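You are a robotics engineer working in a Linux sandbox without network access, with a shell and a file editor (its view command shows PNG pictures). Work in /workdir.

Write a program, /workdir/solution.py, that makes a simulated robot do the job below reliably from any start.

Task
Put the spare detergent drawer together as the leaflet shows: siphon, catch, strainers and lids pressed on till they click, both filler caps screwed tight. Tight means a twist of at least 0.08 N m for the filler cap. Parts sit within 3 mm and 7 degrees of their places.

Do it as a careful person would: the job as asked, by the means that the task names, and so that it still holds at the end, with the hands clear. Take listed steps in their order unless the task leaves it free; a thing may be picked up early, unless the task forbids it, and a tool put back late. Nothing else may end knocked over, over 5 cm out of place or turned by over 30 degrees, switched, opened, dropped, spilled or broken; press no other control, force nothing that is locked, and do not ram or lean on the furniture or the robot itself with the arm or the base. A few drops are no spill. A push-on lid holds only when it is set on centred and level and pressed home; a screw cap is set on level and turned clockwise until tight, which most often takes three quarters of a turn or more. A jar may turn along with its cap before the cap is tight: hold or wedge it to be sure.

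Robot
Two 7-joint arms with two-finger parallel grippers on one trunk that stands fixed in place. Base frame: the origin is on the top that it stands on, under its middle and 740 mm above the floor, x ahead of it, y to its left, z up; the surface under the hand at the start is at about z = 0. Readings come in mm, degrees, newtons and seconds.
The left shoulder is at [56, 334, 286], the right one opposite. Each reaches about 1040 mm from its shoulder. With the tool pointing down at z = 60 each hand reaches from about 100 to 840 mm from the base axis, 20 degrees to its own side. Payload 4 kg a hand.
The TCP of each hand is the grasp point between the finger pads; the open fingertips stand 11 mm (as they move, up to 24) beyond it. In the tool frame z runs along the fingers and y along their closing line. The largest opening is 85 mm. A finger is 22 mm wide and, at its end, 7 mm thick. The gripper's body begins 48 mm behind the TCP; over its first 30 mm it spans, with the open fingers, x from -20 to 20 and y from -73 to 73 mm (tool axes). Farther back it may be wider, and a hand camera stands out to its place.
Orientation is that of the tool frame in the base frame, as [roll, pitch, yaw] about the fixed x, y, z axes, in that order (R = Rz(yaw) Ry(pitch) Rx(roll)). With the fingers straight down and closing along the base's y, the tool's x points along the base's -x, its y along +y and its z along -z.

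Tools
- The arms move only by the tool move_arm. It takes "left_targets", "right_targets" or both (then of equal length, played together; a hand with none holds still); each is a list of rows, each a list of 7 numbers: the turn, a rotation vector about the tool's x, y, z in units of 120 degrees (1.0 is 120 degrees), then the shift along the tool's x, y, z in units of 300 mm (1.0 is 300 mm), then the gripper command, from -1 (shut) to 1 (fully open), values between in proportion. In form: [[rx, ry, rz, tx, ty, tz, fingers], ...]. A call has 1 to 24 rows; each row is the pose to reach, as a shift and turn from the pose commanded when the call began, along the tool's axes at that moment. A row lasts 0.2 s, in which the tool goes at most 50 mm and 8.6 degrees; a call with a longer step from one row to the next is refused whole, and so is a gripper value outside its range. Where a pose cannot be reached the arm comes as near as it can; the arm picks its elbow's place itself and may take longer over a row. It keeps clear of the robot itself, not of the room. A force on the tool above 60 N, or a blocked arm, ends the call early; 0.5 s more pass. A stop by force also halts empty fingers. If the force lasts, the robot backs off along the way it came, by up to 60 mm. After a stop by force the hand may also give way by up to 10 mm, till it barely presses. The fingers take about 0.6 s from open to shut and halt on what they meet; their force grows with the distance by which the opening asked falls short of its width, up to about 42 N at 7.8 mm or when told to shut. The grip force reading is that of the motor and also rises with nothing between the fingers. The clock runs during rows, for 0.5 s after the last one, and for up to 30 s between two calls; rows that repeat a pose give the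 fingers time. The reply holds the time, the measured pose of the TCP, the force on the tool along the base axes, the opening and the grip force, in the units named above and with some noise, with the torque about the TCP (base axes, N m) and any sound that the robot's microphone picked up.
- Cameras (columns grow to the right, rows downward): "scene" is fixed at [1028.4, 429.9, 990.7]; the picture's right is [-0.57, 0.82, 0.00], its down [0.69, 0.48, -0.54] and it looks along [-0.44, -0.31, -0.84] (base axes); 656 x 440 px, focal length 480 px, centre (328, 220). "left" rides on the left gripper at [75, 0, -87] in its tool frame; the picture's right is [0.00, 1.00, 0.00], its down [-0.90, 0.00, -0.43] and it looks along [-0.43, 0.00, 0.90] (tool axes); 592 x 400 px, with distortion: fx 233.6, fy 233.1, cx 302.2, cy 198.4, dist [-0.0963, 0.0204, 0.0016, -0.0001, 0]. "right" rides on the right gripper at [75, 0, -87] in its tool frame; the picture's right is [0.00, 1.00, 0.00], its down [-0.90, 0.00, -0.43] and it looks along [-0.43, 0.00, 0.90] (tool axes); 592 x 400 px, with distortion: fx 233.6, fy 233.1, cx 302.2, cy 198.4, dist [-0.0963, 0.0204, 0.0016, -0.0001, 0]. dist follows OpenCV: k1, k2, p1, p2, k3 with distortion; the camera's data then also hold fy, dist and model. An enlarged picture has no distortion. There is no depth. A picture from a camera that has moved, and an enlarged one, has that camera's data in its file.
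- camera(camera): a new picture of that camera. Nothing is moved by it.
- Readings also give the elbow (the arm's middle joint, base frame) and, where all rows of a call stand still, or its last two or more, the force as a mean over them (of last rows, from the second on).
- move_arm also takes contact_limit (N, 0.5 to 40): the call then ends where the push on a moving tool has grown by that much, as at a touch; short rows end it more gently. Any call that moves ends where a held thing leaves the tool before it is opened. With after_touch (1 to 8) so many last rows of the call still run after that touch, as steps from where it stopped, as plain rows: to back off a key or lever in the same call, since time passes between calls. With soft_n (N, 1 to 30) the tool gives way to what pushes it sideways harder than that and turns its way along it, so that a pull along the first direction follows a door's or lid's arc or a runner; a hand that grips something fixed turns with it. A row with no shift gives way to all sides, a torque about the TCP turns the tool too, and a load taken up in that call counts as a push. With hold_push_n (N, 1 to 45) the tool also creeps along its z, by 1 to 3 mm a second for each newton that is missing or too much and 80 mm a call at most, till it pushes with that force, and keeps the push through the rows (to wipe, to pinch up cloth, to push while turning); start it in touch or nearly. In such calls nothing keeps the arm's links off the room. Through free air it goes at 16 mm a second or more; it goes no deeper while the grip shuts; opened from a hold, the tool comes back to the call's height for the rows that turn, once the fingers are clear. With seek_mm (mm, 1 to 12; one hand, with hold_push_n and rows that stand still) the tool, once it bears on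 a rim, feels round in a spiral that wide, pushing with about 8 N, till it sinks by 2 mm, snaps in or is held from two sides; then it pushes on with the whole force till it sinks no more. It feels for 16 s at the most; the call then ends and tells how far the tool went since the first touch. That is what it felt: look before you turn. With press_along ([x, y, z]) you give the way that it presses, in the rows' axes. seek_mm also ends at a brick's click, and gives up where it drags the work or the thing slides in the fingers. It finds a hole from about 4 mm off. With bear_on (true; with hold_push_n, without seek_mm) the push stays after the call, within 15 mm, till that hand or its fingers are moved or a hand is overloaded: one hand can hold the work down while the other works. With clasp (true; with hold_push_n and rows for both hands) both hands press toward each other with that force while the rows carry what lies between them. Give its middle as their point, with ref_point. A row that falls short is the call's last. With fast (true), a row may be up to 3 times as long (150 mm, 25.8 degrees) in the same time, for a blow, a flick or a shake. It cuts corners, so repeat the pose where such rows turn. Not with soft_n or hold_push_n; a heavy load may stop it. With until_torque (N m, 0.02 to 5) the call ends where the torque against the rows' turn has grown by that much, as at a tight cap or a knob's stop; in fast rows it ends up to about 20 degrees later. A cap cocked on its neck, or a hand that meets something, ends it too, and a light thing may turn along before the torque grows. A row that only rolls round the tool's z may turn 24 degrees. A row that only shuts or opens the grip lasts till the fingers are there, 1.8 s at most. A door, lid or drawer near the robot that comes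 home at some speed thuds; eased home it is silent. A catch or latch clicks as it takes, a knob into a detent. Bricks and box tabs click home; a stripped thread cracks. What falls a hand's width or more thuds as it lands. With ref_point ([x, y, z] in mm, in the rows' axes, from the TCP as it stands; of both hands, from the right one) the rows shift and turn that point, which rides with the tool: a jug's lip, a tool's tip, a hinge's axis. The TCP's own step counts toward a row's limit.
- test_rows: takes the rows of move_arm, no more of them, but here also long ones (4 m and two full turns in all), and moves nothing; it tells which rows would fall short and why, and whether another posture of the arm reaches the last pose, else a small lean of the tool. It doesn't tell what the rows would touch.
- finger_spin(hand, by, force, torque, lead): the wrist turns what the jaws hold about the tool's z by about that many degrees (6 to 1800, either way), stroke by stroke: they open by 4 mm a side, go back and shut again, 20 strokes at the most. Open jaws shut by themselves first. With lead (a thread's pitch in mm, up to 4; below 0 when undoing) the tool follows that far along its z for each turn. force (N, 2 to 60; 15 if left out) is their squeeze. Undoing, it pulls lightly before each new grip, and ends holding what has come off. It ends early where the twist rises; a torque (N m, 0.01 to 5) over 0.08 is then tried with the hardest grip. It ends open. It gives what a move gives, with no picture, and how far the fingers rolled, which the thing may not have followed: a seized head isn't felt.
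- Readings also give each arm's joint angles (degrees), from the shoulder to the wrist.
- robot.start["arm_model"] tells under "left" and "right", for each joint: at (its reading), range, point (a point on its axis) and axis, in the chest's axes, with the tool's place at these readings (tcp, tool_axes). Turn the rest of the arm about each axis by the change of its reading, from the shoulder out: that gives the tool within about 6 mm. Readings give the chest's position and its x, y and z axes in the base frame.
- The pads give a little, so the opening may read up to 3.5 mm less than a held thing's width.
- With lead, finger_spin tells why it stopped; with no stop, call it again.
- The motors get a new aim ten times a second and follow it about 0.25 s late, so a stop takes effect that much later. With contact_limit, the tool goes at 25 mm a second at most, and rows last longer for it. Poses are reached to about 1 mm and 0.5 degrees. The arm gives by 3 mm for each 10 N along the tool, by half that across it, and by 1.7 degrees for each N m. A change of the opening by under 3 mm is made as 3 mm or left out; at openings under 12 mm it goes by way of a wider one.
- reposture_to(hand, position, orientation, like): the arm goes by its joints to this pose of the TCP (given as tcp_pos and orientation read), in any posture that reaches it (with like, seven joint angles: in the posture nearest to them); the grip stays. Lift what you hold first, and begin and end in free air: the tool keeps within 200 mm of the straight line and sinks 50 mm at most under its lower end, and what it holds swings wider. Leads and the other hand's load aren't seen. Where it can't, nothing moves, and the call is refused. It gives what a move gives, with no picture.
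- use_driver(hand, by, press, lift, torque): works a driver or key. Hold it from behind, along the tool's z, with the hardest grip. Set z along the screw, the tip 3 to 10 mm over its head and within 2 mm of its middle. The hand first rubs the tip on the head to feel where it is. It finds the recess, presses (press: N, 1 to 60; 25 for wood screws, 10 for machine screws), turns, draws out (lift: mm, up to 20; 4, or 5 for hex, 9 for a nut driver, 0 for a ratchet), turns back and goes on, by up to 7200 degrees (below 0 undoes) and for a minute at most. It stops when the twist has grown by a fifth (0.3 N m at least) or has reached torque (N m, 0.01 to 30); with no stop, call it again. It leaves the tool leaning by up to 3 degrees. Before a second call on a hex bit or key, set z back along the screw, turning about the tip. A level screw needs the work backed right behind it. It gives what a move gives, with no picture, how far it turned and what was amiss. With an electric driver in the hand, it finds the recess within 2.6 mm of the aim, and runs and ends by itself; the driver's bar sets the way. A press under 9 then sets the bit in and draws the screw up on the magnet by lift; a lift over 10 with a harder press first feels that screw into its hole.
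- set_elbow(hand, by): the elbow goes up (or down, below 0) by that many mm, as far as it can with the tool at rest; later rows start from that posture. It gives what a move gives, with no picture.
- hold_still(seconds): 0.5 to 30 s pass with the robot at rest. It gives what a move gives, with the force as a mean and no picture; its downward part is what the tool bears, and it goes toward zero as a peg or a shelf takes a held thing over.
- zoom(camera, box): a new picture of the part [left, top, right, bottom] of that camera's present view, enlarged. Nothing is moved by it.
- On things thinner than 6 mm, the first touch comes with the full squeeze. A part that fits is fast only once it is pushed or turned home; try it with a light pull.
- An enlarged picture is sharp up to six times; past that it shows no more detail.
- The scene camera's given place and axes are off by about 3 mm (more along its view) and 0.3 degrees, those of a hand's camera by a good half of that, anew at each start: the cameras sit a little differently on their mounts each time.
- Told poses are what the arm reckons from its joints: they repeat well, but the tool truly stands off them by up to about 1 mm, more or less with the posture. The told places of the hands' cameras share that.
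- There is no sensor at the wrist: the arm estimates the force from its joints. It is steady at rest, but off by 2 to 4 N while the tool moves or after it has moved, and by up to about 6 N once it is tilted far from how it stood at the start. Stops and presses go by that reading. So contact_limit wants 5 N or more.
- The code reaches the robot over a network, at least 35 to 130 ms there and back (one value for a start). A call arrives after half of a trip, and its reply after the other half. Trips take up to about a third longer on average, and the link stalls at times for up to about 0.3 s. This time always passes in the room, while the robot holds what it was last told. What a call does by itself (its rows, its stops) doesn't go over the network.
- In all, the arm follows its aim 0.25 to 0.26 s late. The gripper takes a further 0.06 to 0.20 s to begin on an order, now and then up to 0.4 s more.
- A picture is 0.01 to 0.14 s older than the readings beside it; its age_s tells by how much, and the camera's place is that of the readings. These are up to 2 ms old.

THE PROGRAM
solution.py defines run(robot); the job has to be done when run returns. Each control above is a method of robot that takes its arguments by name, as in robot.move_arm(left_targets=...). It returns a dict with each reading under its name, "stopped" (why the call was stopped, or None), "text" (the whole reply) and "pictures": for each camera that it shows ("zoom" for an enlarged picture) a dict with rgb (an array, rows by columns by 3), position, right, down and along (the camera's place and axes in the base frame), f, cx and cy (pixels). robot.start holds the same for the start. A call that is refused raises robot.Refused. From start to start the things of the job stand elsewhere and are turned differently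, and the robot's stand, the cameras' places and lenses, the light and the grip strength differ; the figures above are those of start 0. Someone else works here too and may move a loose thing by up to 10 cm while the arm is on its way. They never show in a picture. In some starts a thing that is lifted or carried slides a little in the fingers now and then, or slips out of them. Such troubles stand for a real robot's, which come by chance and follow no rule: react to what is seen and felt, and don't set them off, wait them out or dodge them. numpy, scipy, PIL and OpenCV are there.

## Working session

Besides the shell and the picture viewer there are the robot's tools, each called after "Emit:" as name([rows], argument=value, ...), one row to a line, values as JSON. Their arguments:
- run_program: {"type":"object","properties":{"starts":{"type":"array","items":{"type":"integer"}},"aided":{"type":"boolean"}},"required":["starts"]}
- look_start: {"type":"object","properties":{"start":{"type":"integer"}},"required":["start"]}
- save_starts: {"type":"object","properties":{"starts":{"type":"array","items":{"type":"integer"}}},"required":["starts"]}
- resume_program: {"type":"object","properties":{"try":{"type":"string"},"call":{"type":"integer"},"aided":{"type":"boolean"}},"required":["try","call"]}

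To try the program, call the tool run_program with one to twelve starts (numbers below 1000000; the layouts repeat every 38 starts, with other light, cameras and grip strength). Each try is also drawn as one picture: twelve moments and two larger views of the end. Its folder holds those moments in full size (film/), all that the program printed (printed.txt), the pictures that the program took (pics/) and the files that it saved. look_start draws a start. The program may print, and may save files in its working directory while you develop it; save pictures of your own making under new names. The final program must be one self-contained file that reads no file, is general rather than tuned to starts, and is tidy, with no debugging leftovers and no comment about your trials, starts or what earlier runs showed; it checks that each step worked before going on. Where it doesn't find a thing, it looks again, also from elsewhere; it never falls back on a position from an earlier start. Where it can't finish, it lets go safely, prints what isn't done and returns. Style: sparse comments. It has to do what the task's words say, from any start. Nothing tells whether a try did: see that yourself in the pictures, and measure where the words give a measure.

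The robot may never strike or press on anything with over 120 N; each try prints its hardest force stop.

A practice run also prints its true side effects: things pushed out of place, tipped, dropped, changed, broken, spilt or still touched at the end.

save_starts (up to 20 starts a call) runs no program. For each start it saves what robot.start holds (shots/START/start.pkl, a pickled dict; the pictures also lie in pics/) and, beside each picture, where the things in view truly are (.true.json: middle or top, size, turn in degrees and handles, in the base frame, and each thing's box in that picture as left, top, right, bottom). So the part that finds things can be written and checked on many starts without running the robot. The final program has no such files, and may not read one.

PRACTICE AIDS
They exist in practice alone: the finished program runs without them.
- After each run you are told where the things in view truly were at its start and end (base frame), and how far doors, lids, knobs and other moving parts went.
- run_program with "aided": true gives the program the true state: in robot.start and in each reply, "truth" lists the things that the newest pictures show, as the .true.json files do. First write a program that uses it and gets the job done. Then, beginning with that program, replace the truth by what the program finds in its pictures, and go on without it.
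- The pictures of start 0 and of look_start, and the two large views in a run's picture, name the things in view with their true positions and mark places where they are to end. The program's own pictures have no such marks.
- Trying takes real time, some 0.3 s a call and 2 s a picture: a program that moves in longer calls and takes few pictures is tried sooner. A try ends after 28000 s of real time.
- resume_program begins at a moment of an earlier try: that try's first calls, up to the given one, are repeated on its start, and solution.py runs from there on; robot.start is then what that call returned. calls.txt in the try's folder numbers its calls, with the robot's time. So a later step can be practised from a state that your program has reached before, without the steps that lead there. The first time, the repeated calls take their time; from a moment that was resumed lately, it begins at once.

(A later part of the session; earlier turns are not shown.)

Emit:
run_program(starts=[1,5,9,13,17,21,25,29], aided=true)

```text
start 1: the program ran to its end; ended at 2787 s after 2440 calls; force stops 0; side effects: none; picture: runs/053_start1/film.png
truly, at the start (base frame, mm): detergent drawer tray middle [331.0, -46.0, 23.0], turned -149.0 degrees; powder flap middle [137.0, 72.0, 32.0], turned 83.0 degrees; drawer front middle [494.0, -345.0, 37.0], turned -96.0 degrees; detergent tank middle [260.0, 309.0, 30.0], turned 81.0 degrees; softener tank middle [355.0, -248.0, 30.0], turned -80.0 degrees; siphon cap middle [314.0, -551.0, 11.0], turned -60.0 degrees; release catch middle [322.0, 210.0, 9.0], turned -87.0 degrees; strainer middle [573.0, 206.0, 9.0], turned -140.0 degrees; detergent tank lid middle [326.0, 137.0, 11.0], turned -92.0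 degrees; strainer middle [155.0, -379.0, 9.0], turned 7.0 degrees; softener tank lid middle [283.0, -385.0, 11.0], turned -95.0 degrees; filler cap middle [405.0, -459.0, 8.0], turned -115.0 degrees; catch block middle [428.0, 230.0, 9.0], turned -90.0 degrees; leaflet middle [651.0, -56.0, 133.0], turned -92.0 degrees; dish brush middle [648.0, 430.0, 20.0], turned -82.0 degrees
truly, at the end (base frame, mm): detergent drawer tray middle [310.0, -59.0, 23.0], turned -145.0 degrees; powder flap middle [309.0, -57.0, 36.0], turned -145.0 degrees; drawer front middle [494.0, -345.0, 37.0], turned -96.0 degrees; detergent tank middle [361.0, -32.0, 34.0], turned 36.0 degrees; softener tank middle [253.0, -77.0, 34.0], turned 35.0 degrees; siphon cap middle [310.0, -156.0, 36.0], turned 32.0 degrees; release catch middle [366.0, -138.0, 45.0], turned -145.0 degrees; strainer middle [245.0, -88.0, 17.0], turned -145.0 degrees; detergent tank lid middle [326.0, 137.0, 11.0], turned -92.0 degrees; strainer middle [121.0, -139.0, 24.0], turned -45.0 degrees; softener tank lid middle [283.0, -385.0, 11.0], turned -95.0 degrees; filler cap middle [405.0, -459.0, 8.0], turned -115.0 degrees
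+o+++++FF

start 5: the program ran to its end; ended at 3640 s after 2873 calls; force stops 0; side effects: none; picture: runs/053_start5/film.png
truly, at the start (base frame, mm): detergent drawer tray middle [385.0, -205.0, 23.0], turned 124.0 degrees; powder flap middle [388.0, 20.0, 32.0], turned -122.0 degrees; drawer front middle [439.0, -464.0, 37.0], turned 47.0 degrees; detergent tank middle [79.0, -154.0, 30.0], turned -136.0 degrees; softener tank middle [562.0, -318.0, 30.0], turned 26.0 degrees; siphon cap middle [738.0, -456.0, 11.0], turned -165.0 degrees; release catch middle [333.0, -30.0, 9.0], turned -141.0 degrees; strainer middle [88.0, 83.0, 9.0], turned 144.0 degrees; detergent tank lid middle [233.0, -8.0, 11.0], turned -38.0 degrees; strainer middle [512.0, -496.0, 9.0], turned 57.0 degrees; softener tank lid middle [281.0, -431.0, 11.0], turned 32.0 degrees; filler cap middle [585.0, -463.0, 8.0], turned -9.0 degrees; leaflet middle [666.0, -59.0, 133.0], turned -39.0 degrees; catch block middle [211.0, 112.0, 9.0], turned -45.0 degrees
truly, at the end (base frame, mm): detergent drawer tray middle [383.0, -205.0, 23.0], turned 124.0 degrees; powder flap middle [384.0, -204.0, 36.0], turned 125.0 degrees; drawer front middle [439.0, -464.0, 37.0], turned 47.0 degrees; detergent tank middle [408.0, -256.0, 34.0], turned -56.0 degrees; softener tank middle [367.0, -148.0, 34.0], turned 124.0 degrees; siphon cap middle [285.0, -204.0, 36.0], turned 81.0 degrees; release catch middle [302.0, -260.0, 45.0], turned 124.0 degrees; detergent tank lid middle [408.0, -257.0, 71.0], turned -56.0 degrees; filler cap middle [425.0, -177.0, 12.0], turned 79.0 degrees; strainer middle [408.0, -256.0, 32.0], turned 49.0 degrees; softener tank lid middle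 [367.0, -148.0, 69.0], turned 124.0 degrees; filler cap middle [585.0, -463.0, 8.0], turned -9.0 degrees
+++++++F+o+F

start 9: the program ran to its end; ended at 4444 s after 3496 calls; force stops 0; side effects: none; picture: runs/053_start9/film.png
truly, at the start (base frame, mm): detergent drawer tray middle [310.0, -97.0, 23.0], turned 100.0 degrees; powder flap middle [449.0, 110.0, 32.0], turned 114.0 degrees; drawer front middle [462.0, -397.0, 37.0], turned 107.0 degrees; detergent tank middle [294.0, 52.0, 30.0], turned -87.0 degrees; softener tank middle [322.0, -269.0, 30.0], turned -89.0 degrees; siphon cap middle [16.0, -415.0, 11.0], turned 102.0 degrees; release catch middle [365.0, 177.0, 9.0], turned 122.0 degrees; strainer middle [491.0, 205.0, 9.0], turned 78.0 degrees; detergent tank lid middle [199.0, 177.0, 11.0], turned -106.0 degrees; filler cap middle [486.0, -25.0, 8.0], turned -109.0 degrees; strainer middle [473.0, -206.0, 9.0], turned -46.0 degrees; softener tank lid middle [241.0, -358.0, 11.0], turned 75.0 degrees; filler cap middle [360.0, -423.0, 8.0], turned -12.0 degrees; leaflet middle [647.0, -87.0, 133.0], turned -86.0 degrees; catch block middle [428.0, 230.0, 9.0], turned -90.0 degrees
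truly, at the end (base frame, mm): detergent drawer tray middle [158.0, -90.0, 23.0], turned 65.0 degrees; powder flap middle [160.0, -90.0, 36.0], turned -115.0 degrees; drawer front middle [263.0, -139.0, 38.0], turned 65.0 degrees; detergent tank middle [127.0, -138.0, 34.0], turned 65.0 degrees; softener tank middle [198.0, -46.0, 34.0], turned -115.0 degrees; siphon cap middle [110.0, -5.0, 36.0], turned -165.0 degrees; release catch middle [70.0, -48.0, 45.0], turned 65.0 degrees; strainer middle [198.0, -46.0, 32.0], turned 96.0 degrees; detergent tank lid middle [127.0, -138.0, 69.0], turned 65.0 degrees; filler cap middle [219.0, -129.0, 12.0], turned 49.0 degrees; strainer middle [127.0, -138.0, 32.0], turned 148.0 degrees; softener tank lid middle [198.0, -46.0, 69.0], turned -115.0 degrees; filler cap middle [127.0, -138.0, 78.0], turned 72.0 degrees; leaflet middle [647.0, -87.0, 133.0], turned -86.0 degrees; catch block middle [428.0, 230.0, 9.0], turned -90.0 degrees
+o+++++o++o+++++++o+o+o+F++

start 13: the program ran to its end; ended at 3910 s after 2918 calls; force stops 0; side effects: none; picture: runs/053_start13/film.png
truly, at the start (base frame, mm): detergent drawer tray middle [289.0, 324.0, 23.0], turned -86.0 degrees; powder flap middle [403.0, 513.0, 32.0], turned -100.0 degrees; drawer front middle [413.0, 72.0, 37.0], turned 101.0 degrees; detergent tank middle [296.0, 608.0, 30.0], turned -156.0 degrees; softener tank middle [284.0, 58.0, 30.0], turned 78.0 degrees; siphon cap middle [60.0, 100.0, 11.0], turned -55.0 degrees; release catch middle [310.0, 455.0, 9.0], turned 91.0 degrees; strainer middle [200.0, 503.0, 9.0], turned -110.0 degrees; detergent tank lid middle [103.0, 582.0, 11.0], turned 14.0 degrees; filler cap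 middle [492.0, 557.0, 8.0], turned -53.0 degrees; strainer middle [304.0, 186.0, 9.0], turned -44.0 degrees; softener tank lid middle [430.0, -102.0, 11.0], turned 104.0 degrees; filler cap middle [127.0, 13.0, 8.0], turned 4.0 degrees; catch block middle [428.0, 630.0, 9.0], turned -90.0 degrees; leaflet middle [623.0, 263.0, 133.0], turned -82.0 degrees
truly, at the end (base frame, mm): detergent drawer tray middle [283.0, 325.0, 23.0], turned -85.0 degrees; powder flap middle [120.0, 121.0, 32.0], turned -60.0 degrees; drawer front middle [413.0, 72.0, 37.0], turned 101.0 degrees; detergent tank middle [287.0, 381.0, 34.0], turned -85.0 degrees; softener tank middle [270.0, 268.0, 34.0], turned 95.0 degrees; siphon cap middle [368.0, 275.0, 36.0], turned 138.0 degrees; release catch middle [380.0, 332.0, 45.0], turned -85.0 degrees; strainer middle [287.0, 381.0, 32.0], turned 67.0 degrees; detergent tank lid middle [287.0, 381.0, 71.0], turned -85.0 degrees; filler cap middle [492.0, 557.0, 8.0], turned -53.0 degrees; strainer middle [270.0, 268.0, 32.0], turned -175.0 degrees; softener tank lid middle [270.0, 268.0, 69.0], turned 95.0 degrees; filler cap middle [214.0, 309.0, 12.0], turned -3.0 degrees; leaflet middle [623.0, 263.0, 133.0], turned -82.0 degrees; catch block middle [428.0, 630.0, 9.0], turned -90.0 degrees; plastic cup middle [648.0, -320.0, 50.0], turned -90.0 degrees
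+++++o++o++F+o+F

start 17: the program ran to its end; ended at 5114 s after 4605 calls; force stops 0; side effects: none; picture: runs/053_start17/film.png
truly, at the start (base frame, mm): detergent drawer tray middle [416.0, 171.0, 23.0], turned -129.0 degrees; powder flap middle [361.0, 578.0, 32.0], turned 139.0 degrees; drawer front middle [225.0, -100.0, 37.0], turned 55.0 degrees; detergent tank middle [337.0, 451.0, 30.0], turned 59.0 degrees; softener tank middle [246.0, 128.0, 30.0], turned -130.0 degrees; siphon cap middle [168.0, 10.0, 11.0], turned -29.0 degrees; release catch middle [516.0, 391.0, 9.0], turned 0.0 degrees; strainer middle [554.0, 604.0, 9.0], turned 41.0 degrees; detergent tank lid middle [607.0, 514.0, 11.0], turned -12.0 degrees; filler cap middle [549.0, 239.0, 8.0], turned -57.0 degrees; strainer middle [76.0, 187.0, 9.0], turned -45.0 degrees; softener tank lid middle [122.0, 80.0, 11.0], turned -38.0 degrees; filler cap middle [131.0, -45.0, 8.0], turned 89.0 degrees; leaflet middle [557.0, -37.0, 133.0], turned -135.0 degrees
truly, at the end (base frame, mm): detergent drawer tray middle [423.0, 164.0, 23.0], turned -127.0 degrees; powder flap middle [220.0, 60.0, 32.0], turned 180.0 degrees; drawer front middle [225.0, -100.0, 37.0], turned 55.0 degrees; detergent tank middle [463.0, 204.0, 34.0], turned 53.0 degrees; softener tank middle [374.0, 130.0, 34.0], turned -127.0 degrees; siphon cap middle [452.0, 71.0, 36.0], turned -111.0 degrees; release catch middle [500.0, 105.0, 45.0], turned -127.0 degrees; strainer middle [427.0, 247.0, 17.0], turned -123.0 degrees; detergent tank lid middle [463.0, 204.0, 69.0], turned -127.0 degrees; filler cap middle [382.0, 207.0, 12.0], turned 114.0 degrees; softener tank lid middle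 [374.0, 130.0, 69.0], turned -127.0 degrees; filler cap middle [131.0, -45.0, 8.0], turned 89.0 degrees; leaflet middle [557.0, -38.0, 133.0], turned -136.0 degrees
+o++o++++F+++o+o+o+F

start 21: the program ran to its end; ended at 1434 s after 836 calls; force stops 0; side effects: none; picture: runs/053_start21/film.png
truly, at the start (base frame, mm): detergent drawer tray middle [274.0, -19.0, 23.0], turned -1.0 degrees; powder flap middle [451.0, 144.0, 32.0], turned 41.0 degrees; drawer front middle [433.0, -92.0, 37.0], turned 105.0 degrees; detergent tank middle [194.0, 169.0, 30.0], turned 78.0 degrees; softener tank middle [271.0, -229.0, 30.0], turned 22.0 degrees; siphon cap middle [324.0, -408.0, 11.0], turned 110.0 degrees; release catch middle [422.0, 44.0, 9.0], turned 175.0 degrees; strainer middle [443.0, 273.0, 9.0], turned -154.0 degrees; detergent tank lid middle [268.0, 259.0, 11.0], turned 87.0 degrees; filler cap middle [192.0, 344.0, 8.0], turned -110.0 degrees; strainer middle [412.0, -272.0, 9.0], turned 120.0 degrees; softener tank lid middle [70.0, -169.0, 11.0], turned -24.0 degrees; filler cap middle [235.0, -400.0, 8.0], turned -35.0 degrees; catch block middle [428.0, 330.0, 9.0], turned -90.0 degrees; leaflet middle [629.0, -42.0, 133.0], turned -83.0 degrees; dish brush middle [648.0, 530.0, 20.0], turned -82.0 degrees
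truly, at the end (base frame, mm): detergent drawer tray middle [353.0, -290.0, 34.0], turned 78.0 degrees; powder flap middle [483.0, -210.0, 9.0], turned -131.0 degrees; drawer front middle [464.0, -104.0, 22.0], turned 137.0 degrees; detergent tank middle [194.0, 169.0, 30.0], turned 78.0 degrees; softener tank middle [224.0, -206.0, 30.0], turned -5.0 degrees; siphon cap middle [324.0, -408.0, 11.0], turned 110.0 degrees; release catch middle [260.0, -60.0, 9.0], turned 0.0 degrees; strainer middle [443.0, 273.0, 9.0], turned -154.0 degrees; detergent tank lid middle [268.0, 259.0, 11.0], turned 87.0 degrees; filler cap middle [192.0, 344.0, 8.0], turned -110.0 degrees; softener tank lid middle [70.0, -169.0, 11.0], turned -24.0 degrees; filler cap middle [235.0, -400.0, 8.0], turned -35.0 degrees; leaflet middle [630.0, -42.0, 133.0], turned -83.0 degrees; plastic cup middle [648.0, -620.0, 50.0], turned -90.0 degrees; catch block middle [428.0, 330.0, 9.0], turned -90.0 degrees
FF

start 25: the program ran to its end; ended at 1367 s after 973 calls; force stops 0; side effects: none; picture: runs/053_start25/film.png
truly, at the start (base frame, mm): detergent drawer tray middle [325.0, 0.0, 23.0], turned -90.0 degrees; powder flap middle [337.0, 378.0, 32.0], turned 4.0 degrees; drawer front middle [435.0, -226.0, 37.0], turned 16.0 degrees; detergent tank middle [304.0, 150.0, 30.0], turned -90.0 degrees; softener tank middle [422.0, -441.0, 30.0], turned -74.0 degrees; siphon cap middle [267.0, -229.0, 11.0], turned 138.0 degrees; release catch middle [394.0, 275.0, 9.0], turned 69.0 degrees; strainer middle [469.0, 132.0, 9.0], turned 80.0 degrees; detergent tank lid middle [255.0, 278.0, 11.0], turned -83.0 degrees; filler cap middle [120.0, 1.0, 8.0],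 turned -14.0 degrees; strainer middle [459.0, -133.0, 9.0], turned 69.0 degrees; softener tank lid middle [248.0, -133.0, 11.0], turned 95.0 degrees; filler cap middle [510.0, -331.0, 8.0], turned -170.0 degrees; leaflet middle [615.0, 80.0, 133.0], turned -89.0 degrees; catch block middle [428.0, 330.0, 9.0], turned -90.0 degrees; dish brush middle [648.0, 530.0, 20.0], turned -82.0 degrees
truly, at the end (base frame, mm): detergent drawer tray middle [162.0, 140.0, 47.0], turned 80.0 degrees; powder flap middle [290.0, 64.0, 9.0], turned 106.0 degrees; drawer front middle [435.0, -226.0, 37.0], turned 16.0 degrees; detergent tank middle [367.0, 151.0, 30.0], turned -94.0 degrees; softener tank middle [422.0, -441.0, 30.0], turned -74.0 degrees; siphon cap middle [267.0, -229.0, 11.0], turned 138.0 degrees; release catch middle [165.0, 176.0, 9.0], turned -167.0 degrees; strainer middle [493.0, 132.0, 9.0], turned -1.0 degrees; detergent tank lid middle [255.0, 278.0, 11.0], turned -83.0 degrees; filler cap middle [120.0, 1.0, 8.0], turned -14.0 degrees; strainer middle [459.0, -133.0, 9.0], turned 69.0 degrees; softener tank lid middle [248.0, -133.0, 11.0], turned 95.0 degrees; filler cap middle [510.0, -331.0, 8.0], turned -170.0 degrees; catch block middle [428.0, 330.0, 9.0], turned -90.0 degrees
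FF

start 29: the program ran to its end; ended at 2926 s after 2790 calls; force stops 0; side effects: none; picture: runs/053_start29/film.png
truly, at the start (base frame, mm): detergent drawer tray middle [288.0, 268.0, 23.0], turned -87.0 degrees; powder flap middle [544.0, 557.0, 32.0], turned -159.0 degrees; drawer front middle [396.0, 66.0, 37.0], turned 74.0 degrees; detergent tank middle [356.0, 448.0, 30.0], turned -117.0 degrees; softener tank middle [113.0, 111.0, 30.0], turned 98.0 degrees; siphon cap middle [309.0, 12.0, 11.0], turned -69.0 degrees; release catch middle [426.0, 609.0, 9.0], turned 16.0 degrees; detergent tank lid middle [10.0, 508.0, 11.0], turned -41.0 degrees; filler cap middle [207.0, 414.0, 8.0], turned 22.0 degrees; strainer middle [340.0, -119.0, 9.0], turned 78.0 degrees; softener tank lid middle [171.0, -158.0, 11.0], turned -169.0 degrees; filler cap middle [249.0, -149.0, 8.0], turned 52.0 degrees; catch block middle [378.0, 580.0, 9.0], turned -90.0 degrees; leaflet middle [566.0, 282.0, 133.0], turned -90.0 degrees; dish brush middle [598.0, 780.0, 20.0], turned -82.0 degrees
truly, at the end (base frame, mm): detergent drawer tray middle [199.0, 121.0, 84.0], turned -52.0 degrees; powder flap middle [159.0, 80.0, 32.0], turned -60.0 degrees; drawer front middle [396.0, 66.0, 37.0], turned 74.0 degrees; detergent tank middle [261.0, 0.0, 30.0], turned 0.0 degrees; softener tank middle [121.0, 181.0, 30.0], turned -120.0 degrees; siphon cap middle [297.0, 127.0, 95.0], turned 93.0 degrees; release catch middle [276.0, 182.0, 102.0], turned -52.0 degrees; strainer middle [192.0, 114.0, 75.0], turned 13.0 degrees; detergent tank lid middle [10.0, 508.0, 11.0], turned -41.0 degrees; filler cap middle [206.0, 419.0, 8.0], turned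 21.0 degrees; softener tank lid middle [171.0, -158.0, 11.0], turned -169.0 degrees; filler cap middle [249.0, -149.0, 8.0], turned 52.0 degrees; leaflet middle [566.0, 282.0, 133.0], turned -90.0 degrees; catch block middle [378.0, 580.0, 9.0], turned -90.0 degrees
+++++FoF
```

```bash
cd /workdir; for r in runs/053_*; do echo "== $r"; grep "DROP\|FAIL\|get_out\|put_aside\| pour" $r/log.txt | sed 's/  */ /g; s/ from .*//' | cut -c1-130 | awk '{k=$0; sub(/^ *[0-9.]+ (#[0-9]+ )?/,"",k); sub(/cost.*/,"",k); if(k!=p) print; p=k}'; done
```

```text
== runs/053_start1
 64.9 DROP powder flap
 233.9 #212 get_out powder flap tray
 233.9 #212 pour tray cost 19 right
 512.3 DROP release catch
 517.7 #395 get_out release catch tray
 517.7 #395 put_aside powder flap
 564.1 #410 pour tray cost 18 right
 824.5 DROP siphon cap
 917.5 DROP detergent tank
1011.7 DROP softener tank
1162.4 DROP strainer of the detergent tank
2085.7 FAIL strainer of the detergent tank the strainer of the detergent tank is wedged in TRUE None
2146.9 DROP strainer of the softener tank
2768.2 FAIL strainer of the softener tank the strainer of the softener tank is the other way round TRUE ([359.0, -103.0, 248.0], 6
== runs/053_start13
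 68.8 DROP powder flap
 179.9 DROP release catch
 319.3 DROP siphon cap
 468.6 DROP detergent tank
 561.2 DROP softener tank
 689.0 DROP strainer of the detergent tank
 698.1 #528 get_out strainer of the detergent tank detergent tank
 698.1 #528 pour detergent tank cost 18 left
 917.3 DROP strainer of the softener tank
1174.8 #982 get_out strainer of the softener tank softener tank
1174.8 #982 pour softener tank cost 19 left
1384.7 DROP detergent lid
2453.7 FAIL detergent lid not found: detergent lid TRUE ([288.0, 380.0, 71.0], 0, [59.0, 82.0])
2473.5 DROP softener lid
2848.0 DROP filler cap of the softener lid
2958.3 #1942 get_out filler cap of the softener lid tray
2958.3 #1942 put_aside powder flap
3005.5 #1958 put_aside filler cap of the softener lid
3320.6 #2291 get_out filler cap of the softener lid tray
3320.6 #2291 put_aside powder flap
3365.5 #2308 put_aside filler cap of the softener lid
3902.8 FAIL filler cap of the softener lid time TRUE None
== runs/053_start17
 61.8 DROP powder flap
 183.1 DROP release catch
 190.9 #193 get_out release catch tray
 190.9 #193 put_aside powder flap
 237.0 #208 pour tray cost 25 right
 651.1 DROP siphon cap
 661.9 #446 get_out siphon cap tray
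 661.9 #446 put_aside powder flap
 721.3 #464 pour tray cost 24 right
1053.6 DROP detergent tank
1150.5 DROP softener tank
1309.9 DROP strainer of the detergent tank
2310.4 FAIL strainer of the detergent tank time TRUE ([424.0, 250.0, 17.0], 90, [5.0, 29.0])
2369.9 DROP strainer of the softener tank
2951.4 DROP detergent lid
3053.7 DROP softener lid
3949.0 DROP filler cap of the detergent lid
4173.8 #3790 get_out filler cap of the detergent lid tray
4173.8 #3790 put_aside powder flap
4219.6 #3806 put_aside filler cap of the detergent lid
4495.2 #4085 get_out filler cap of the detergent lid tray
4495.2 #4085 put_aside powder flap
4541.8 #4101 put_aside filler cap of the detergent lid
4650.8 #4202 get_out filler cap of the detergent lid tray
4650.8 #4202 put_aside powder flap
4700.8 #4218 put_aside filler cap of the detergent lid
4849.3 #4367 get_out filler cap of the detergent lid tray
4849.3 #4367 put_aside powder flap
4891.3 #4383 put_aside filler cap of the detergent lid
5105.8 FAIL filler cap of the detergent lid time TRUE None
== runs/053_start21
 62.3 DROP powder flap
 74.0 #92 get_out powder flap tray
 74.0 #92 pour tray cost 22 left
1088.3 FAIL powder flap not found: powder flap TRUE ([50.0, 84.0, 156.0], 159, [119.0, 193.0])
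1163.4 DROP release catch
1170.3 #710 get_out release catch tray
1170.3 #710 pour tray cost 19 right
1420.9 FAIL release catch the right hand has no free way TRUE ([411.0, -40.0, 109.0], 90, [100.0, 118.0])
== runs/053_start25
 55.6 DROP powder flap
1056.7 FAIL powder flap time TRUE ([312.0, -59.0, 136.0], 158, [96.0, 177.0])
1113.8 DROP release catch
1120.2 #905 get_out release catch tray
1120.2 #905 pour tray cost 19 left
1358.8 FAIL release catch the right hand has no free way TRUE ([165.0, 176.0, 9.0], 90, [0.0, 18.0])
== runs/053_start29
 87.8 DROP powder flap
 276.8 DROP release catch
 465.4 DROP siphon cap
 553.7 DROP detergent tank
 699.6 DROP softener tank
 856.3 DROP strainer of the detergent tank
1858.6 FAIL strainer of the detergent tank time TRUE None
1925.2 DROP strainer of the softener tank
2157.8 #2099 get_out strainer of the softener tank tray
2157.8 #2099 put_aside powder flap
2192.9 #2114 put_aside detergent tank
2225.4 #2129 put_aside softener tank
2255.1 #2144 pour tray cost 20 left
2911.2 FAIL powder flap time TRUE ([159.0, 80.0, 32.0], 0, [0.0, 64.0])
== runs/053_start5
 61.0 DROP powder flap
 207.2 DROP release catch
 361.6 DROP siphon cap
 512.3 DROP detergent tank
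 619.9 DROP softener tank
 745.9 DROP strainer of the detergent tank
 982.4 DROP strainer of the softener tank
1314.7 DROP detergent lid
2346.8 FAIL detergent lid not found: detergent lid TRUE ([408.0, -256.0, 71.0], 0, [59.0, 82.0])
2366.8 DROP softener lid
2496.7 DROP filler cap of the softener lid
2622.2 #1893 get_out filler cap of the softener lid softener tank
2622.2 #1893 put_aside powder flap
2662.7 #1908 put_aside filler cap of the softener lid
3633.4 #2873 get_out filler cap of the softener lid tray
3633.4 #2873 put_aside powder flap
3633.4 FAIL filler cap of the softener lid time TRUE None
== runs/053_start9
 59.6 DROP powder flap
 68.1 #79 get_out powder flap tray
 68.1 #79 pour tray cost 18 left
 298.2 DROP release catch
 303.9 #215 get_out release catch tray
 303.9 #215 put_aside powder flap
 354.4 #232 pour tray cost 18 left
 641.5 DROP siphon cap
 737.4 DROP detergent tank
 848.0 DROP softener tank
 982.1 DROP strainer of the detergent tank
1008.3 #698 get_out strainer of the detergent tank detergent tank
1008.3 #698 pour detergent tank cost 18 left
1404.2 DROP strainer of the softener tank
1957.9 #1605 get_out strainer of the softener tank tray
1957.9 #1605 put_aside powder flap
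2004.7 #1620 put_aside detergent tank
2033.8 #1635 put_aside softener tank
2061.7 #1650 pour tray cost 19 left
2456.4 DROP detergent lid
2560.9 DROP softener lid
2687.7 DROP filler cap of the detergent lid
3262.2 DROP filler cap of the softener lid
3470.0 #2667 get_out filler cap of the softener lid tray
3470.0 #2667 put_aside powder flap
3508.9 #2683 put_aside filler cap of the softener lid
3691.1 #2857 get_out filler cap of the softener lid tray
3691.1 #2857 put_aside powder flap
3746.3 #2874 put_aside filler cap of the softener lid
4014.4 #3138 get_out filler cap of the softener lid tray
4014.4 #3138 put_aside powder flap
4063.7 #3153 put_aside filler cap of the softener lid
4304.6 #3378 get_out filler cap of the softener lid tray
4304.6 #3378 put_aside powder flap
4304.6 FAIL filler cap of the softener lid time TRUE None
4376.6 DROP drawer front
```

```bash
cd /workdir && ./ep 053_start5 1314 1500 | head -40; echo; ./ep 053_start9 3262 3700 | head -90; cat dev/replay.py dev/crops.py
```

```text
1314.7 DROP detergent lid from [ 405.  -255.3  108.7] by [-8.5 22.3 18.1]
1317.2   TROUBLE the detergent lid has slipped from the left hand
1317.2 #1164 recover detergent lid
1317.2 #1164 search
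1323.8    scan right detergent l:0.51
1323.8   LIES detergent li [ 410.7 -253.4   67.3] tilt 0 TRUE ([408.0, -256.0, 71.0], 0, [59.0, 82.0])
1323.8 #1174 take detergent lid cost 7 left
1340.9    scan left detergent l:+0.37 d=[-3.4 -1.2  0. ] a=0
1351.0    fit126 low s=0.40 w=0.14 d=[ 0.1  0.9 -0. ]
1351.0   TROUBLE the detergent lid is no longer where it was
1351.0 #1182 recover detergent lid
1352.2   LIES detergent li [ 407.3 -254.6   67.3] tilt 0 TRUE ([408.0, -256.0, 71.0], 0, [59.0, 82.0])
1352.2 #1183 take detergent lid cost 7 left
1354.5    scan left detergent l:LOST
1354.5 #1187 search
1357.9    scan left
1361.2    scan left
1364.7    scan left
1370.2    scan left
1378.2    scan right
1381.1    scan right
1389.0    scan left
1395.4    scan right
1404.3    scan left
1408.7    scan left
1412.9    scan left
1416.1    scan left
1429.4    scan right
1435.1    scan right
1442.4    scan right
1455.0    scan right
1455.0   TROUBLE not found: detergent lid
1455.0 #1230 recover detergent lid
1455.0 #1230 search
1459.6    scan left
1465.7    scan left
1468.2    scan left
1488.8    scan right
1491.4    scan right
1498.5    scan left

3262.2 DROP filler cap of the softener lid from [198.3 -43.6 105.4] by [-18.  -22.3   2. ]
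3265.0   TROUBLE the filler cap of the softener lid has slipped from the right hand
3265.0 #2464 recover filler cap of the softener lid
3265.0 #2464 search
3267.6    scan right filler cap :0.23
3283.1    scan left filler cap :0.33
3298.1    scan left filler cap :0.30
3310.9    scan left
3320.5    scan left filler cap :0.27
3337.6    scan right filler cap :0.26
3350.9    scan right filler cap :0.22
3366.0    scan left filler cap :0.27
3378.6    scan left filler cap :+0.01 d=[-59.6 -58.4 -64.2] a=93
3398.8    scan right filler cap :+0.03 d=[120.3 -58.5   3.1] a=117
3415.8    scan left filler cap :-0.07 d=[-118.1   56.6   -3.7] a=118
3428.3    scan left filler cap :+0.07 d=[31.9 80.8 45.9] a=20
3443.2    scan left filler cap :-0.01 d=[  3.3   3.7 -44.4] a=13
3460.2    scan right
3464.5    scan right
3470.0    scan right
3470.0 #2667 get_out filler cap of the softener lid tray
3470.0 #2667 put_aside powder flap
3470.0 #2667 take powder flap cost 16 left
3489.2    fit476 low s=0.65 w=0.00 d=[ 0.1 -0.4 -0. ]
3494.4 #2678 set_down powder flap cost 14 left
3508.9 #2683 put_aside filler cap of the softener lid
3508.9 #2683 work_free filler cap of the softener lid
3508.9   TROUBLE neither hand can get at the filler cap of the softener lid
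3508.9 #2683 recover filler cap of the softener lid
3508.9 #2683 search
3513.6    scan left
3524.3    scan left filler cap :0.23
3539.6    scan left filler cap :0.32
3553.8    scan left filler cap :0.42
3553.8   LIES filler cap o [ 198.8 -141.3   93.7] tilt 74 TRUE ([215.0, -128.0, 21.0], 46, [-1.0, 44.0])
3553.8 #2747 take filler cap of the softener lid cost 23 left
3582.1    scan left filler cap :-0.10 d=[ 0.3  5.5 26.6] a=14
3582.1 #2763 take powder flap cost 4 right
3600.6    scan right powder flap:+0.77 d=[ 0.5 -0.4 -0. ] a=1
3605.5    fit479 low s=0.79 w=0.79 d=[-0.   0.1 -0.1]
3610.8 #2777 insert powder flap
3639.9   LIES filler cap o [ 199.1 -135.8  120.2] tilt 87 TRUE ([124.0, -132.0, 78.0], 0, [70.0, 86.0])
3639.9 #2802 take filler cap of the softener lid cost 23 left
3656.5    scan left filler cap :-0.08 d=[ -1.2   7.9 -45.4] a=164
3656.5   LIES filler cap o [ 197.9 -127.9   74.8] tilt 77 TRUE ([215.0, -128.0, 21.0], 46, [-1.0, 44.0])
3656.5 #2818 take filler cap of the softener lid cost 17 left
3671.8    scan left filler cap :+0.30 d=[-58.3  35.5  16.1] a=3
3671.8   LIES filler cap o [139.6 -92.3  90.9] tilt 80 TRUE ([124.0, -132.0, 78.0], 0, [70.0, 86.0])
3671.8 #2835 take filler cap of the softener lid cost 18 right
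3687.2   TROUBLE the right hand has no free way
3687.2 #2838 recover filler cap of the softener lid
3687.2   LIES filler cap o [139.6 -92.3  90.9] tilt 80 TRUE ([124.0, -132.0, 78.0], 0, [70.0, 86.0])
3687.2 #2838 take filler cap of the softener lid cost 19 left
3691.1    scan left filler cap :-0.27 d=[-44.2  22.  -72.5] a=176
3691.1 #2857 get_out filler cap of the softener lid tray
3691.1 #2857 put_aside powder flap
3691.1 #2857 take powder flap cost 16 left
# offline scans on the pictures of a try
exec(open('/workdir/dev/off.py').read())
fit=_fit; Sight.scan=_scan; Sight.identify=_ident
def groups(R,a,b):
    L=[l.split() for l in open(R+'/calls.txt')]; G=[]
    for i,l in enumerate(L):
        if l[3]=='zoom' and a<=int(l[0])<=b:
            if L[i-1][3]!='zoom' or not G: G.append([])
            G[-1].append(int(l[0]))
    return G
def rig(job,R,zs,hand,op=58):
    views=[View(pic(R,n),hand.mount,balance=hand.balance) for n in zs]
    hand.T=views[0].told@inverse(CAMERA)
    for v in views: v.blockers=[(finger_shape(int(op)),hand.T)]
    def look(points=None):
        if points is None: return views[0]
        ok=[v for v in views if v.inside(v.project(points.mean(0)[None]),40).all()] or views[:1]
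        return max(ok,key=lambda v:(v.inside(v.project(points),-15).sum(),-np.linalg.norm(v.project(points.mean(0))-v.size/2)/50+v.f/100))
    hand.look=look
    return views
def which(job,R,n):
    p=pic(R,n); f=p['f']
    return min(job.hands,key=lambda h:abs(f/h.lens['f']-round(f/h.lens['f'],1))+abs(p['cx']-h.lens['cx'])/100)
def tilt_of(T): return np.degrees(np.arccos(np.clip(T[2,2],-1,1)))
def sheet(ims,cols=4,sc=.6):
    ims=[cv2.resize(i,None,fx=sc,fy=sc,interpolation=cv2.INTER_AREA) for i in ims]
    while len(ims)%cols: ims.append(np.zeros_like(ims[0]))
    cv2.imwrite('/tmp/m.png',np.vstack([np.hstack(ims[i:i+cols]) for i in range(0,len(ims),cols)]))
# crops round a point from the whole pictures of a try: RUN a b x y z half [n]
exec(open('/workdir/dev/replay.py').read())
ims=[]
for spec in sys.argv[1:]:
    R,a,b,x,y,z,h,n=spec.split(','); R='/workdir/runs/'+R; P=np.array([float(x),float(y),float(z)]); mine=[]
    for g in groups(R,int(a),int(b)):
        try: v=View(pic(R,g[0]))
        except Exception as e: continue
        u=v.project(P[None])[0]; r=int(float(h)*v.f/np.linalg.norm(v.eye-P))
        im=cv2.copyMakeBorder(np.clip(v.rgb,0,255).astype(np.uint8)[:,:,::-1],r,r,r,r,cv2.BORDER_CONSTANT)
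        if v.inside(u[None],10)[0] and len(mine)<int(n):
            x,y=u.astype(int)+r; c=cv2.resize(im[y-r:y+r,x-r:x+r],(200,200),interpolation=cv2.INTER_CUBIC).copy(); cv2.putText(c,str(g[0]),(2,14),0,.5,(0,255,255),1); mine.append(c)
    ims+=mine
sheet(ims,6,1)
```

```bash
cd /workdir && cat src/g_search.py; cat dev/off.py; cat dev/epi.py
```

```text
# ---------------------------------------------------------------- spotting things by their colour

SIGHT = 750.0  # mm within which a hand's camera is trusted to find a part


def table_grid(step, x=(-160, 1100), y=(-1100, 1100)):
    return np.stack(np.meshgrid(np.arange(*x, step), np.arange(*y, step), 0.0), -1).reshape(-1, 3)


def table_balance(view):
    """The gains that make the table grey 100; it is colder than the pale things on it."""
    spots = table_grid(10, (100, 560), (-450, 450))
    colours = view.colours(view.project(spots[view.sees(spots)]), 1.5)
    a, b = chroma(colours)
    plain = np.hypot(a - np.median(a), b - np.median(b)) < 0.2
    low, high = np.percentile((a - b)[plain], (10, 45))
    return 100 / np.median(colours[plain & (a - b >= low) & (a - b <= high)], 0)


def probes(shape, eye, depth, count=28):
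    """Pairs of points just inside and just outside a shape's outline."""
    at, _, out, length, rim = shape.edges_from(eye)
    pairs = at[:, None] + out[:, None] * [[-depth], [depth]]
    covered = shape.hides(eye, (2 * pairs - eye).reshape(-1, 3), slack=0).reshape(-1, 2)
    run = np.cumsum(length * (rim & covered[:, 0] & ~covered[:, 1]) + 1e-9)
    return pairs[np.searchsorted(run, (np.arange(count) + 0.5) / count * run[-1])]


def probe_depth(kind):
    return max(3.0, kind.shape.reach / 14)


@functools.cache
def probe_table(kind, way):
    """The probes of a thing that lies in one of its ways, for all slopes and bearings of the line of sight."""
    rest, shape = kind.rests[way], kind.coloured
    eyes = [[shape.middle + 700 * rest[:3, :3].T @ turn(Z, bearing) @ turn(Y, slope) @ Z
             for bearing in range(10, 370, 20)] for slope in range(7, 75, 15)]
    return apply(rest, [[probes(shape, eye, probe_depth(kind)) for eye in row] for row in eyes]).astype(np.float32)


def sample(image, pixels):
    flat = np.asarray(pixels, np.float32).reshape(-1, 2)
    rows = np.resize(flat, (len(flat) // 1000 + 1, 1000, 2))
    values = cv2.remap(image, rows, None, cv2.INTER_LINEAR, borderValue=np.nan)
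    return values.ravel()[:len(flat)].reshape(pixels.shape[:-1])


def clearness(likeness, needed):
    """How evenly the pairs of probes have the colour inside and not outside; hidden probes are NaN."""
    worth = np.clip(3 * (likeness[..., 0] - likeness[..., 1]), 0, 1)
    count = np.isfinite(worth).sum(-1)
    mean, square = (np.nansum(worth ** k, -1) / np.maximum(count, 1) for k in (1, 2))
    return (mean - 0.5 * np.sqrt(np.maximum(square - mean ** 2, 0))) * np.clip(count / needed, 0, 1) ** 1.5


def uncovered(view, others):
    """The pixels that show the table or things not yet known."""
    pixels = np.stack(np.meshgrid(*(np.arange(1, n, 3) for n in view.size)), -1)
    seen = view.sees(view.on_level(pixels.reshape(-1, 2), 2), others).reshape(pixels.shape[:2])
    seen = cv2.resize(seen.astype(np.uint8), view.size, interpolation=cv2.INTER_NEAREST)
    return cv2.erode(seen, np.ones((3, 3))) > 0


def colour_map(kind, view, mask):
    """How much each pixel has a kind's colour, and the same averaged over the kind's size."""
    size = kind.shape.reach * view.f / view.eye[2]
    likeness = kind.tint(cv2.GaussianBlur(view.rgb, (0, 0), 0.22 * probe_depth(kind)))
    if kind.tint is white:
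        levels = np.clip(np.where(mask, likeness, 0) * 100 + 100, 0, 255).astype(np.uint8)
        likeness -= cv2.medianBlur(levels, 2 * min(int(1.5 * size), 100) + 1) / np.float32(100) - 1
    likeness = np.clip(likeness, 0, 1)
    return np.where(mask, likeness, np.nan), cv2.GaussianBlur(np.minimum(likeness, 0.4) * mask, (0, 0), 0.4 * size)


def sightings(kind, views, masks, ways=1, most=8, level=0.0):
    """Poses on a level at which the views show a kind's colour in its outline, the clearest first."""
    depth, reach = probe_depth(kind), kind.shape.reach
    maps = [colour_map(kind, view, mask) for view, mask in zip(views, masks)]
    spots = table_grid(1.3 * depth) + level * Z
    spots = spots[np.min([np.linalg.norm(spots - view.eye, axis=1) for view in views], 0) < SIGHT + reach]
    if not len(spots):
        return []
    middles = spots + apply(kind.rests[0], kind.shape.middle)
    mass = np.nansum([sample(blobs, view.project(middles)) for view, (_, blobs) in zip(views, maps)], 0)
    spots = spots[np.argsort(-mass)[:np.clip((mass > 0.04).sum(), 1, 5000)]].astype(np.float32)
    found = []
    for way, rest in enumerate(kind.rests[:ways]):
        period = 360 / kind.turns if abs(rest[2, 2]) > 0.99 else 360
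        yaws = np.linspace(0, period, 1 if period < 20 else int(period * reach / (80 * depth)), endpoint=False)
        sights = [unit(view.eye - spots - apply(rest, kind.shape.middle)) for view in views]
        scores = []
        for yaw in yaws:
            samples = []
            for view, sight, (likeness, _) in zip(views, sights, maps):
                slope = np.minimum(np.degrees(np.arccos(sight[:, 2])) // 15, 4).astype(int)
                bearing = ((np.degrees(np.arctan2(sight[:, 1], sight[:, 0])) - yaw) // 20 % 18).astype(int)
                pairs = probe_table(kind, way)[slope, bearing].reshape(len(spots), -1, 3) @ turn(Z, -yaw)
                samples.append(sample(likeness, view.project(pairs + spots[:, None])))
            scores.append(clearness(np.concatenate(samples, 1).reshape(len(spots), -1, 2), 10 + 10 * len(views)))
        scores = np.array(scores)
        for _ in range(most):
            k, i = np.unravel_index(scores.argmax(), scores.shape)
            if scores[k, i] < 0.2:
                break
            found.append((scores[k, i], pose(turn(Z, yaws[k]), spots[i]) @ rest))
            alike = np.abs((yaws - yaws[k] + period / 2) % period - period / 2) < 45
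            close = np.linalg.norm(spots - spots[i], axis=1) < reach
            scores[close & (alike[:, None] | (scores < 0.6 * scores[k, i]))] = 0
    return [T for _, T in sorted(found, key=lambda pair: -pair[0])[:most]]


def stands_out(kind, T, views, others, vessel=None):
    """How clearly the views show a kind's colour within its outline at a pose; a vessel round it tints its edges."""
    samples, depth = [], probe_depth(kind) * (2.2 if vessel else 0.7)
    beside = [(shape, at) for shape, at in others if not vessel or shape is not vessel.shape]
    for view in views:
        pairs = apply(T, probes(kind.coloured, apply(inverse(T), view.eye), depth, 40))
        pixels = view.project(pairs)
        seen = view.sees(pairs[:, 0], others) & view.sees(view.on_level(pixels[:, 1], pairs[:, 1, 2].min() - 1), beside)
        samples.append(np.where(seen[:, None], kind.tint(view.colours(pixels, 1.5)), np.nan))
    return clearness(np.concatenate(samples), 10 + 12 * len(views))


def hollowness(kind, T, view, others, least_facing):
    """How much darker a view shows a thing's mouth than its rim; NaN where it does not show them."""
    pairs, facing = apply(T, kind.mouth), np.sign(kind.mouth[0, 0, 2] - 1) * T[:3, 2]
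    pairs = pairs[view.sees(pairs[:, 0], others) & view.sees(pairs[:, 1], others)
                  & (unit(view.eye - pairs[:, 1]) @ facing > least_facing)]
    if len(pairs) < 12:
        return np.nan
    levels = np.log(view.colours(view.project(pairs), 1).sum(-1) + 20)
    return np.median(levels[:, 0] - levels[:, 1])
# offline restore of a saved state: job=state('runs/013_start22/state0070.pkl')
exec(open('/workdir/dev/lib.py').read())
import base64
os.makedirs('/tmp/w',exist_ok=True); os.chdir('/tmp/w'); exec(open('/workdir/dev/spy.py').read()); os.chdir('/workdir')
def dump(job): pass
def log(*a): print(*a)
class FakeRobot:
    class Refused(Exception): pass
def state(path): return restore(FakeRobot(),base64.b64encode(open(path,'rb').read()))
import functools
@functools.cache
def picmap(r):
    calls=[int(l.split()[0]) for l in open(r+'/calls.txt') if 'zoom' in l]
    fs=sorted(glob.glob(r+'/pics/*_zoom.json'),key=lambda f:int(f.split('/')[-1].split('_')[0]))
    return dict(zip(calls[::-1],fs[::-1]))
def pic(r,n):
    f=picmap(r)[n]; d=json.load(open(f)); d['rgb']=cv2.imread(f[:-4]+'png')[:,:,::-1]; return d
# episodes of scans after a drop, replayed offline: python3 dev/epi.py OUT [filters]
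exec(open('/workdir/dev/replay.py').read())
import re
def collect(names):
    out=[]
    for r in sorted(sum((glob.glob(f'/workdir/runs/{a}*') for a in names),[])):
        calls=[(int(l.split()[0]),float(l.split()[1]),l.split()[3]) for l in open(r+'/calls.txt') if l.strip() and l.split()[0].isdigit()]
        truth=pickle.load(open(r+'/truth.pkl','rb')); ep=None; last=None
        for l in open(r+'/log.txt'):
            if m:=re.search(r'DROP (.*) from',l): ep=dict(run=r,part=m[1],state=None,scans=[]); out.append(ep)
            if m:=re.search(r' #(\d+) (take|search|recover|insert|hand_over|set_down|withdraw|work_free) ?(.*?)( cost.*)?$',l):
                if ep and ep['state'] is None and m[2]=='search': ep['state']=int(m[1])
                if ep and (m[2] in('insert','hand_over','set_down','withdraw') or m[2]=='take' and m[3]!=ep['part']): ep=None
                last=m[2]
            if ep and re.search(r'fit\d+ low',l): ep=None
            if ep and (m:=re.match(r' *([\d.]+) +scan (left|right)',l)) and len(ep['scans'])<4:
                t=float(m[1]); i=max(i for i,c in enumerate(calls) if c[1]<=t+0.05 and c[2]!='zoom'); z=[]
                while i+1<len(calls) and calls[i+1][2]=='zoom': i+=1; z.append(calls[i][0])
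                if z: ep['scans'].append(dict(hand=m[2],zooms=z,step=last,truth=[t for n in z for t in truth.get(n,[])]))
                if last=='work_free': ep=None
    return [e for e in out if e['state'] and e['scans']]
def short(n): return n.split(' of ')[0].replace('detergent ','').replace('softener ','')
def play(i,ims=None):
    e=EP[i]; job=state(f"{e['run']}/state{e['state']:04d}.pkl"); part=[p for p in job.parts if p.name==e['part']][0]; part.tumbled=True
    key=part.name.split(' of ')[0].replace(' lid',' tank lid'); others=[p.middle for p in job.parts if p.kind is part.kind and p is not part and p.known]; res=[]
    for s in e['scans']:
        hand=job.hands[s['hand']=='right']; op=hand.opening if s['step']=='search' else np.min(part.kind.grasps.widths)+8
        views=rig(job,e['run'],s['zooms'],hand,op)
        if views[0].f>300: continue
        T=[t for t in s['truth'] if t['name']==key and all(np.linalg.norm(np.array(t['centre'])-o)>9 for o in others)]
        t0=time.process_time(); job.scan(hand,views[0],[part]); dt=time.process_time()-t0
        if not T: continue
        t=T[-1]
        if part.known:
            err=np.linalg.norm(part.middle-t['centre']); a=abs(tilt_of(part.T)-t['tilt'])
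            res.append((0 if err<3.5 and a<4 else 1 if err<8 and a<15 else 2,round(err),round(tilt_of(part.T)),t['tilt'],round(float(part.trust),2),dt))
        else: res.append((3,0,0,t['tilt'],0,dt))
        if ims is not None:
            im=draw(hand.look(np.array(t['centre'])+CORNERS*part.shape.reach*.7),[(part.shape,part.T)] if part.known else []); cv2.putText(im,f'{i} {res[-1][:5]}',(4,24),0,.8,(0,255,255),2); ims.append(im)
    return i,res
def report(R,level=9):
    import collections; S=collections.defaultdict(lambda:np.zeros((2,4),int))
    for i,res in R:
        if not res: continue
        n=short(EP[i]['part']); S[n][0,res[0][0]]+=1; S[n][1,res[-1][0]]+=1
        if res[-1][0]>=level: print(i,EP[i]['run'][-12:].replace('start',''),n,[r[:5] for r in res])
    for n,s in S.items(): print(f'{n:14s} first {s[0]} last {s[1]}')
    print('all',*sum(S.values()),'time %.1f'%np.mean([r[5] for _,res in R for r in res]))
if os.path.exists('/tmp/epi.pkl'): EP=pickle.load(open('/tmp/epi.pkl','rb'))
if __name__=='__main__':
    if sys.argv[1]=='collect': EP=collect(sys.argv[2:]); pickle.dump(EP,open('/tmp/epi.pkl','wb')); print(len(EP),sum(len(e['scans']) for e in EP))
    elif sys.argv[1]=='report': report(pickle.load(open(sys.argv[2],'rb')),int(sys.argv[3]))
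    elif sys.argv[1]=='show':
        ims=[]
        for i in sys.argv[2:]: print(play(int(i),ims))
        sheet(ims)
    else:
        from multiprocessing import Pool
        ids=[i for i,e in enumerate(EP) if len(sys.argv)<3 or str(i) in sys.argv[2:] or short(e['part']) in sys.argv[2:]]
        with Pool(2) as P: R=P.map(play,ids,1)
        pickle.dump(R,open(sys.argv[1],'wb')); report(R,2)
```

```bash
cd /workdir && export OPENBLAS_NUM_THREADS=1; python3 dev/crops.py 053_start9,2464,2670,215,-128,21,70,12 053_start13,1800,1942,214,309,12,70,6 053_start17,3600,3790,382,207,12,70,6 053_start5,1164,1230,408,-256,71,130,6 && sed -n 1,188p src/c_vision.py | sed -n 75,188p
```

```text
    strength *= np.clip(contrast / (0.3 * contrast.max(1, keepdims=True) + 1e-6), 0.3, 1)
    if tint is not None:
        fall = np.clip(0.5 + (tint(inner) - tint(outer))[:, 1:-1] * 3, 0, 1)
        strength *= np.where(outline[:, None], 0.3 + 0.7 * fall, 0.65)
    best = np.argsort(-strength, axis=1)[:, :4]
    return np.take_along_axis(where, best, 1), np.take_along_axis(strength, best, 1)


class Edges:
    """A shape's visible edge points in some views, with the picture edges found near them (mm)."""

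    def __init__(self, shape, T, views, reach, tint=None, others=(), most=260):
        parts, about = [], apply(T, shape.middle)
        for index, view in enumerate(views):
            at, along, out, length, rim = shape.edges_from(apply(inverse(T), view.eye))
            at, along, out = apply(T, at), along @ T[:3, :3].T, out @ T[:3, :3].T
            keep = np.flatnonzero(view.sees(at, others) & (at[:, 2] > -3))
            if len(keep) < 4:
                continue
            thin = max(1.0, len(keep) / most)
            keep = keep[(np.arange(int(len(keep) / thin)) * thin).astype(int)]
            at, along, out, length, rim = at[keep], along[keep], out[keep], length[keep] * thin, rim[keep]
            pixels = view.project(at)
            normal = unit(view.project(at + 0.1 * along) - pixels)[:, ::-1] * (1, -1)
            moved = (view.project(at + 0.1 * out) - pixels) * 10
            scale = (normal * moved).sum(1)
            normal, scale = normal * np.sign(scale)[:, None], np.abs(scale)
            pixel = 1 / np.median(scale)
            offsets, strength = edge_peaks(view, pixels, normal, max(4.0, reach / pixel), tint, rim)
            parts.append((at, out, length, offsets / scale[:, None], strength,
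                          np.full(len(at), pixel), np.full(len(at), index)))
        self.count = sum(len(p[0]) for p in parts)
        if self.count:
            self.at, self.out, self.length, self.offsets, self.strength, self.pixel, self.view = (
                np.concatenate(c) for c in zip(*parts))
            self.gain = np.c_[self.out, np.cross(self.at - about, self.out)]
            self.weight = self.length / self.length.sum()

    def support(self, moves, width):
        """How well each row of moves (mm along the normals) puts the points on picture edges."""
        miss = (np.float32(self.offsets) - np.float32(moves[..., None])) / np.float32(width[:, None])
        return (np.float32(self.strength) / (1 + miss * miss) ** 2).max(-1) @ self.weight

    def matches(self, moves, width):
        miss = self.offsets - moves[:, None]
        worth = self.strength / (1 + (miss / width[:, None]) ** 2) ** 2
        best = worth.argmax(1)[:, None]
        return np.take_along_axis(miss, best, 1)[:, 0], np.take_along_axis(worth, best, 1)[:, 0]


class Fit:
    """A pose, how well the edges in sight support it, and their length against the shape's size."""

    def __init__(self, T, score=0.0, seen=0.0):
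        self.T, self.score, self.seen, self.worth = T, score, seen, 0.0


def spread(shift=(0, 0, 0), swing=(0, 0, 0), axes=np.eye(3)):
    """Standard deviations (mm, degrees) along and about some axes, as columns of twists."""
    columns = np.zeros((6, 6))
    columns[:3, :3] = axes * np.broadcast_to(shift, 3)
    columns[3:, 3:] = axes * np.radians(np.broadcast_to(swing, 3))
    return columns[:, np.abs(columns).sum(0) > 0]


def fit(shape, start, views, prior, tint=None, others=(), wobble=0.0):
    """Move a shape from its start pose, within the prior, until its edges lie on those of the views.

    Each view may stand off its reckoned place by about wobble mm.
    """
    about = apply(start, shape.middle)
    size = prior.shape[1]
    lever = np.r_[1, 1, 1, [0.8 * shape.reach] * 3]
    reach = 2.5 * np.sqrt(((prior * lever[:, None]) ** 2).sum(1)).max() + 2 * wobble
    x = np.zeros(size + (3 * len(views) if wobble else 0))
    random = np.random.default_rng(1)
    fine = 0
    for _ in range(8):
        edges = Edges(shape, twisted(start, prior @ x[:size], about), views, reach, tint, others)
        if edges.count < 8:
            return Fit(start)
        gain = edges.gain @ prior
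        floor = np.maximum(1.3 * edges.pixel, 0.3)
        if reach > 4 * np.median(floor) + 2 * wobble:
            mean, cloud = np.zeros(size), random.normal(size=(150 * size, size))
            cloud *= min(1.3, 0.5 * reach / (np.abs(gain).sum(1).mean() / 2 + 1e-6))
            for shrink in (4, 6, 9):
                tries = np.vstack([np.zeros(size), mean, mean + cloud])
                worth = edges.support(tries @ gain.T, np.maximum(floor + wobble, reach / shrink))
                worth -= 0.002 * ((tries + x[:size]) ** 2).sum(1)
                elite = tries[np.argsort(-worth)[:4 * size]]
                mean = elite[0]
                cloud = random.normal(size=(100 * size, len(elite))) @ (elite - elite.mean(0)) / np.sqrt(len(elite))
        else:
            mean = np.zeros(size)
        if wobble:
            mine = edges.view[:, None] == np.arange(len(views))
            gain = np.c_[gain, (mine[:, :, None] * edges.out[:, None] * wobble).reshape(edges.count, -1)]
        step = np.r_[mean, x[size:]]
        base = np.r_[x[:size], np.zeros(len(x) - size)]
        noise = np.maximum(0.6 * edges.pixel, 0.1)
        for shrink in (4, 5, 6, 8, 10, 12):
            miss, worth = edges.matches(gain @ step, np.maximum(floor, reach / shrink))
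            weight = worth * edges.weight * 16 * np.sqrt(len(views)) / noise ** 2
            information = (gain.T * weight) @ gain + np.eye(len(x))
            step += np.linalg.solve(information, gain.T @ (weight * miss) - base - step)
        x = base + step
        least = 4 * np.median(floor) + 2 * wobble
        fine += reach <= least
        if fine == 2:
            break
        reach = max(reach / 2.5, 0.99 * least)
    score = edges.matches(gain @ step, 1.5 * floor)[1] @ edges.weight
    return Fit(twisted(start, prior @ x[:size], about), score, edges.length.sum() / (8 * shape.reach))
```

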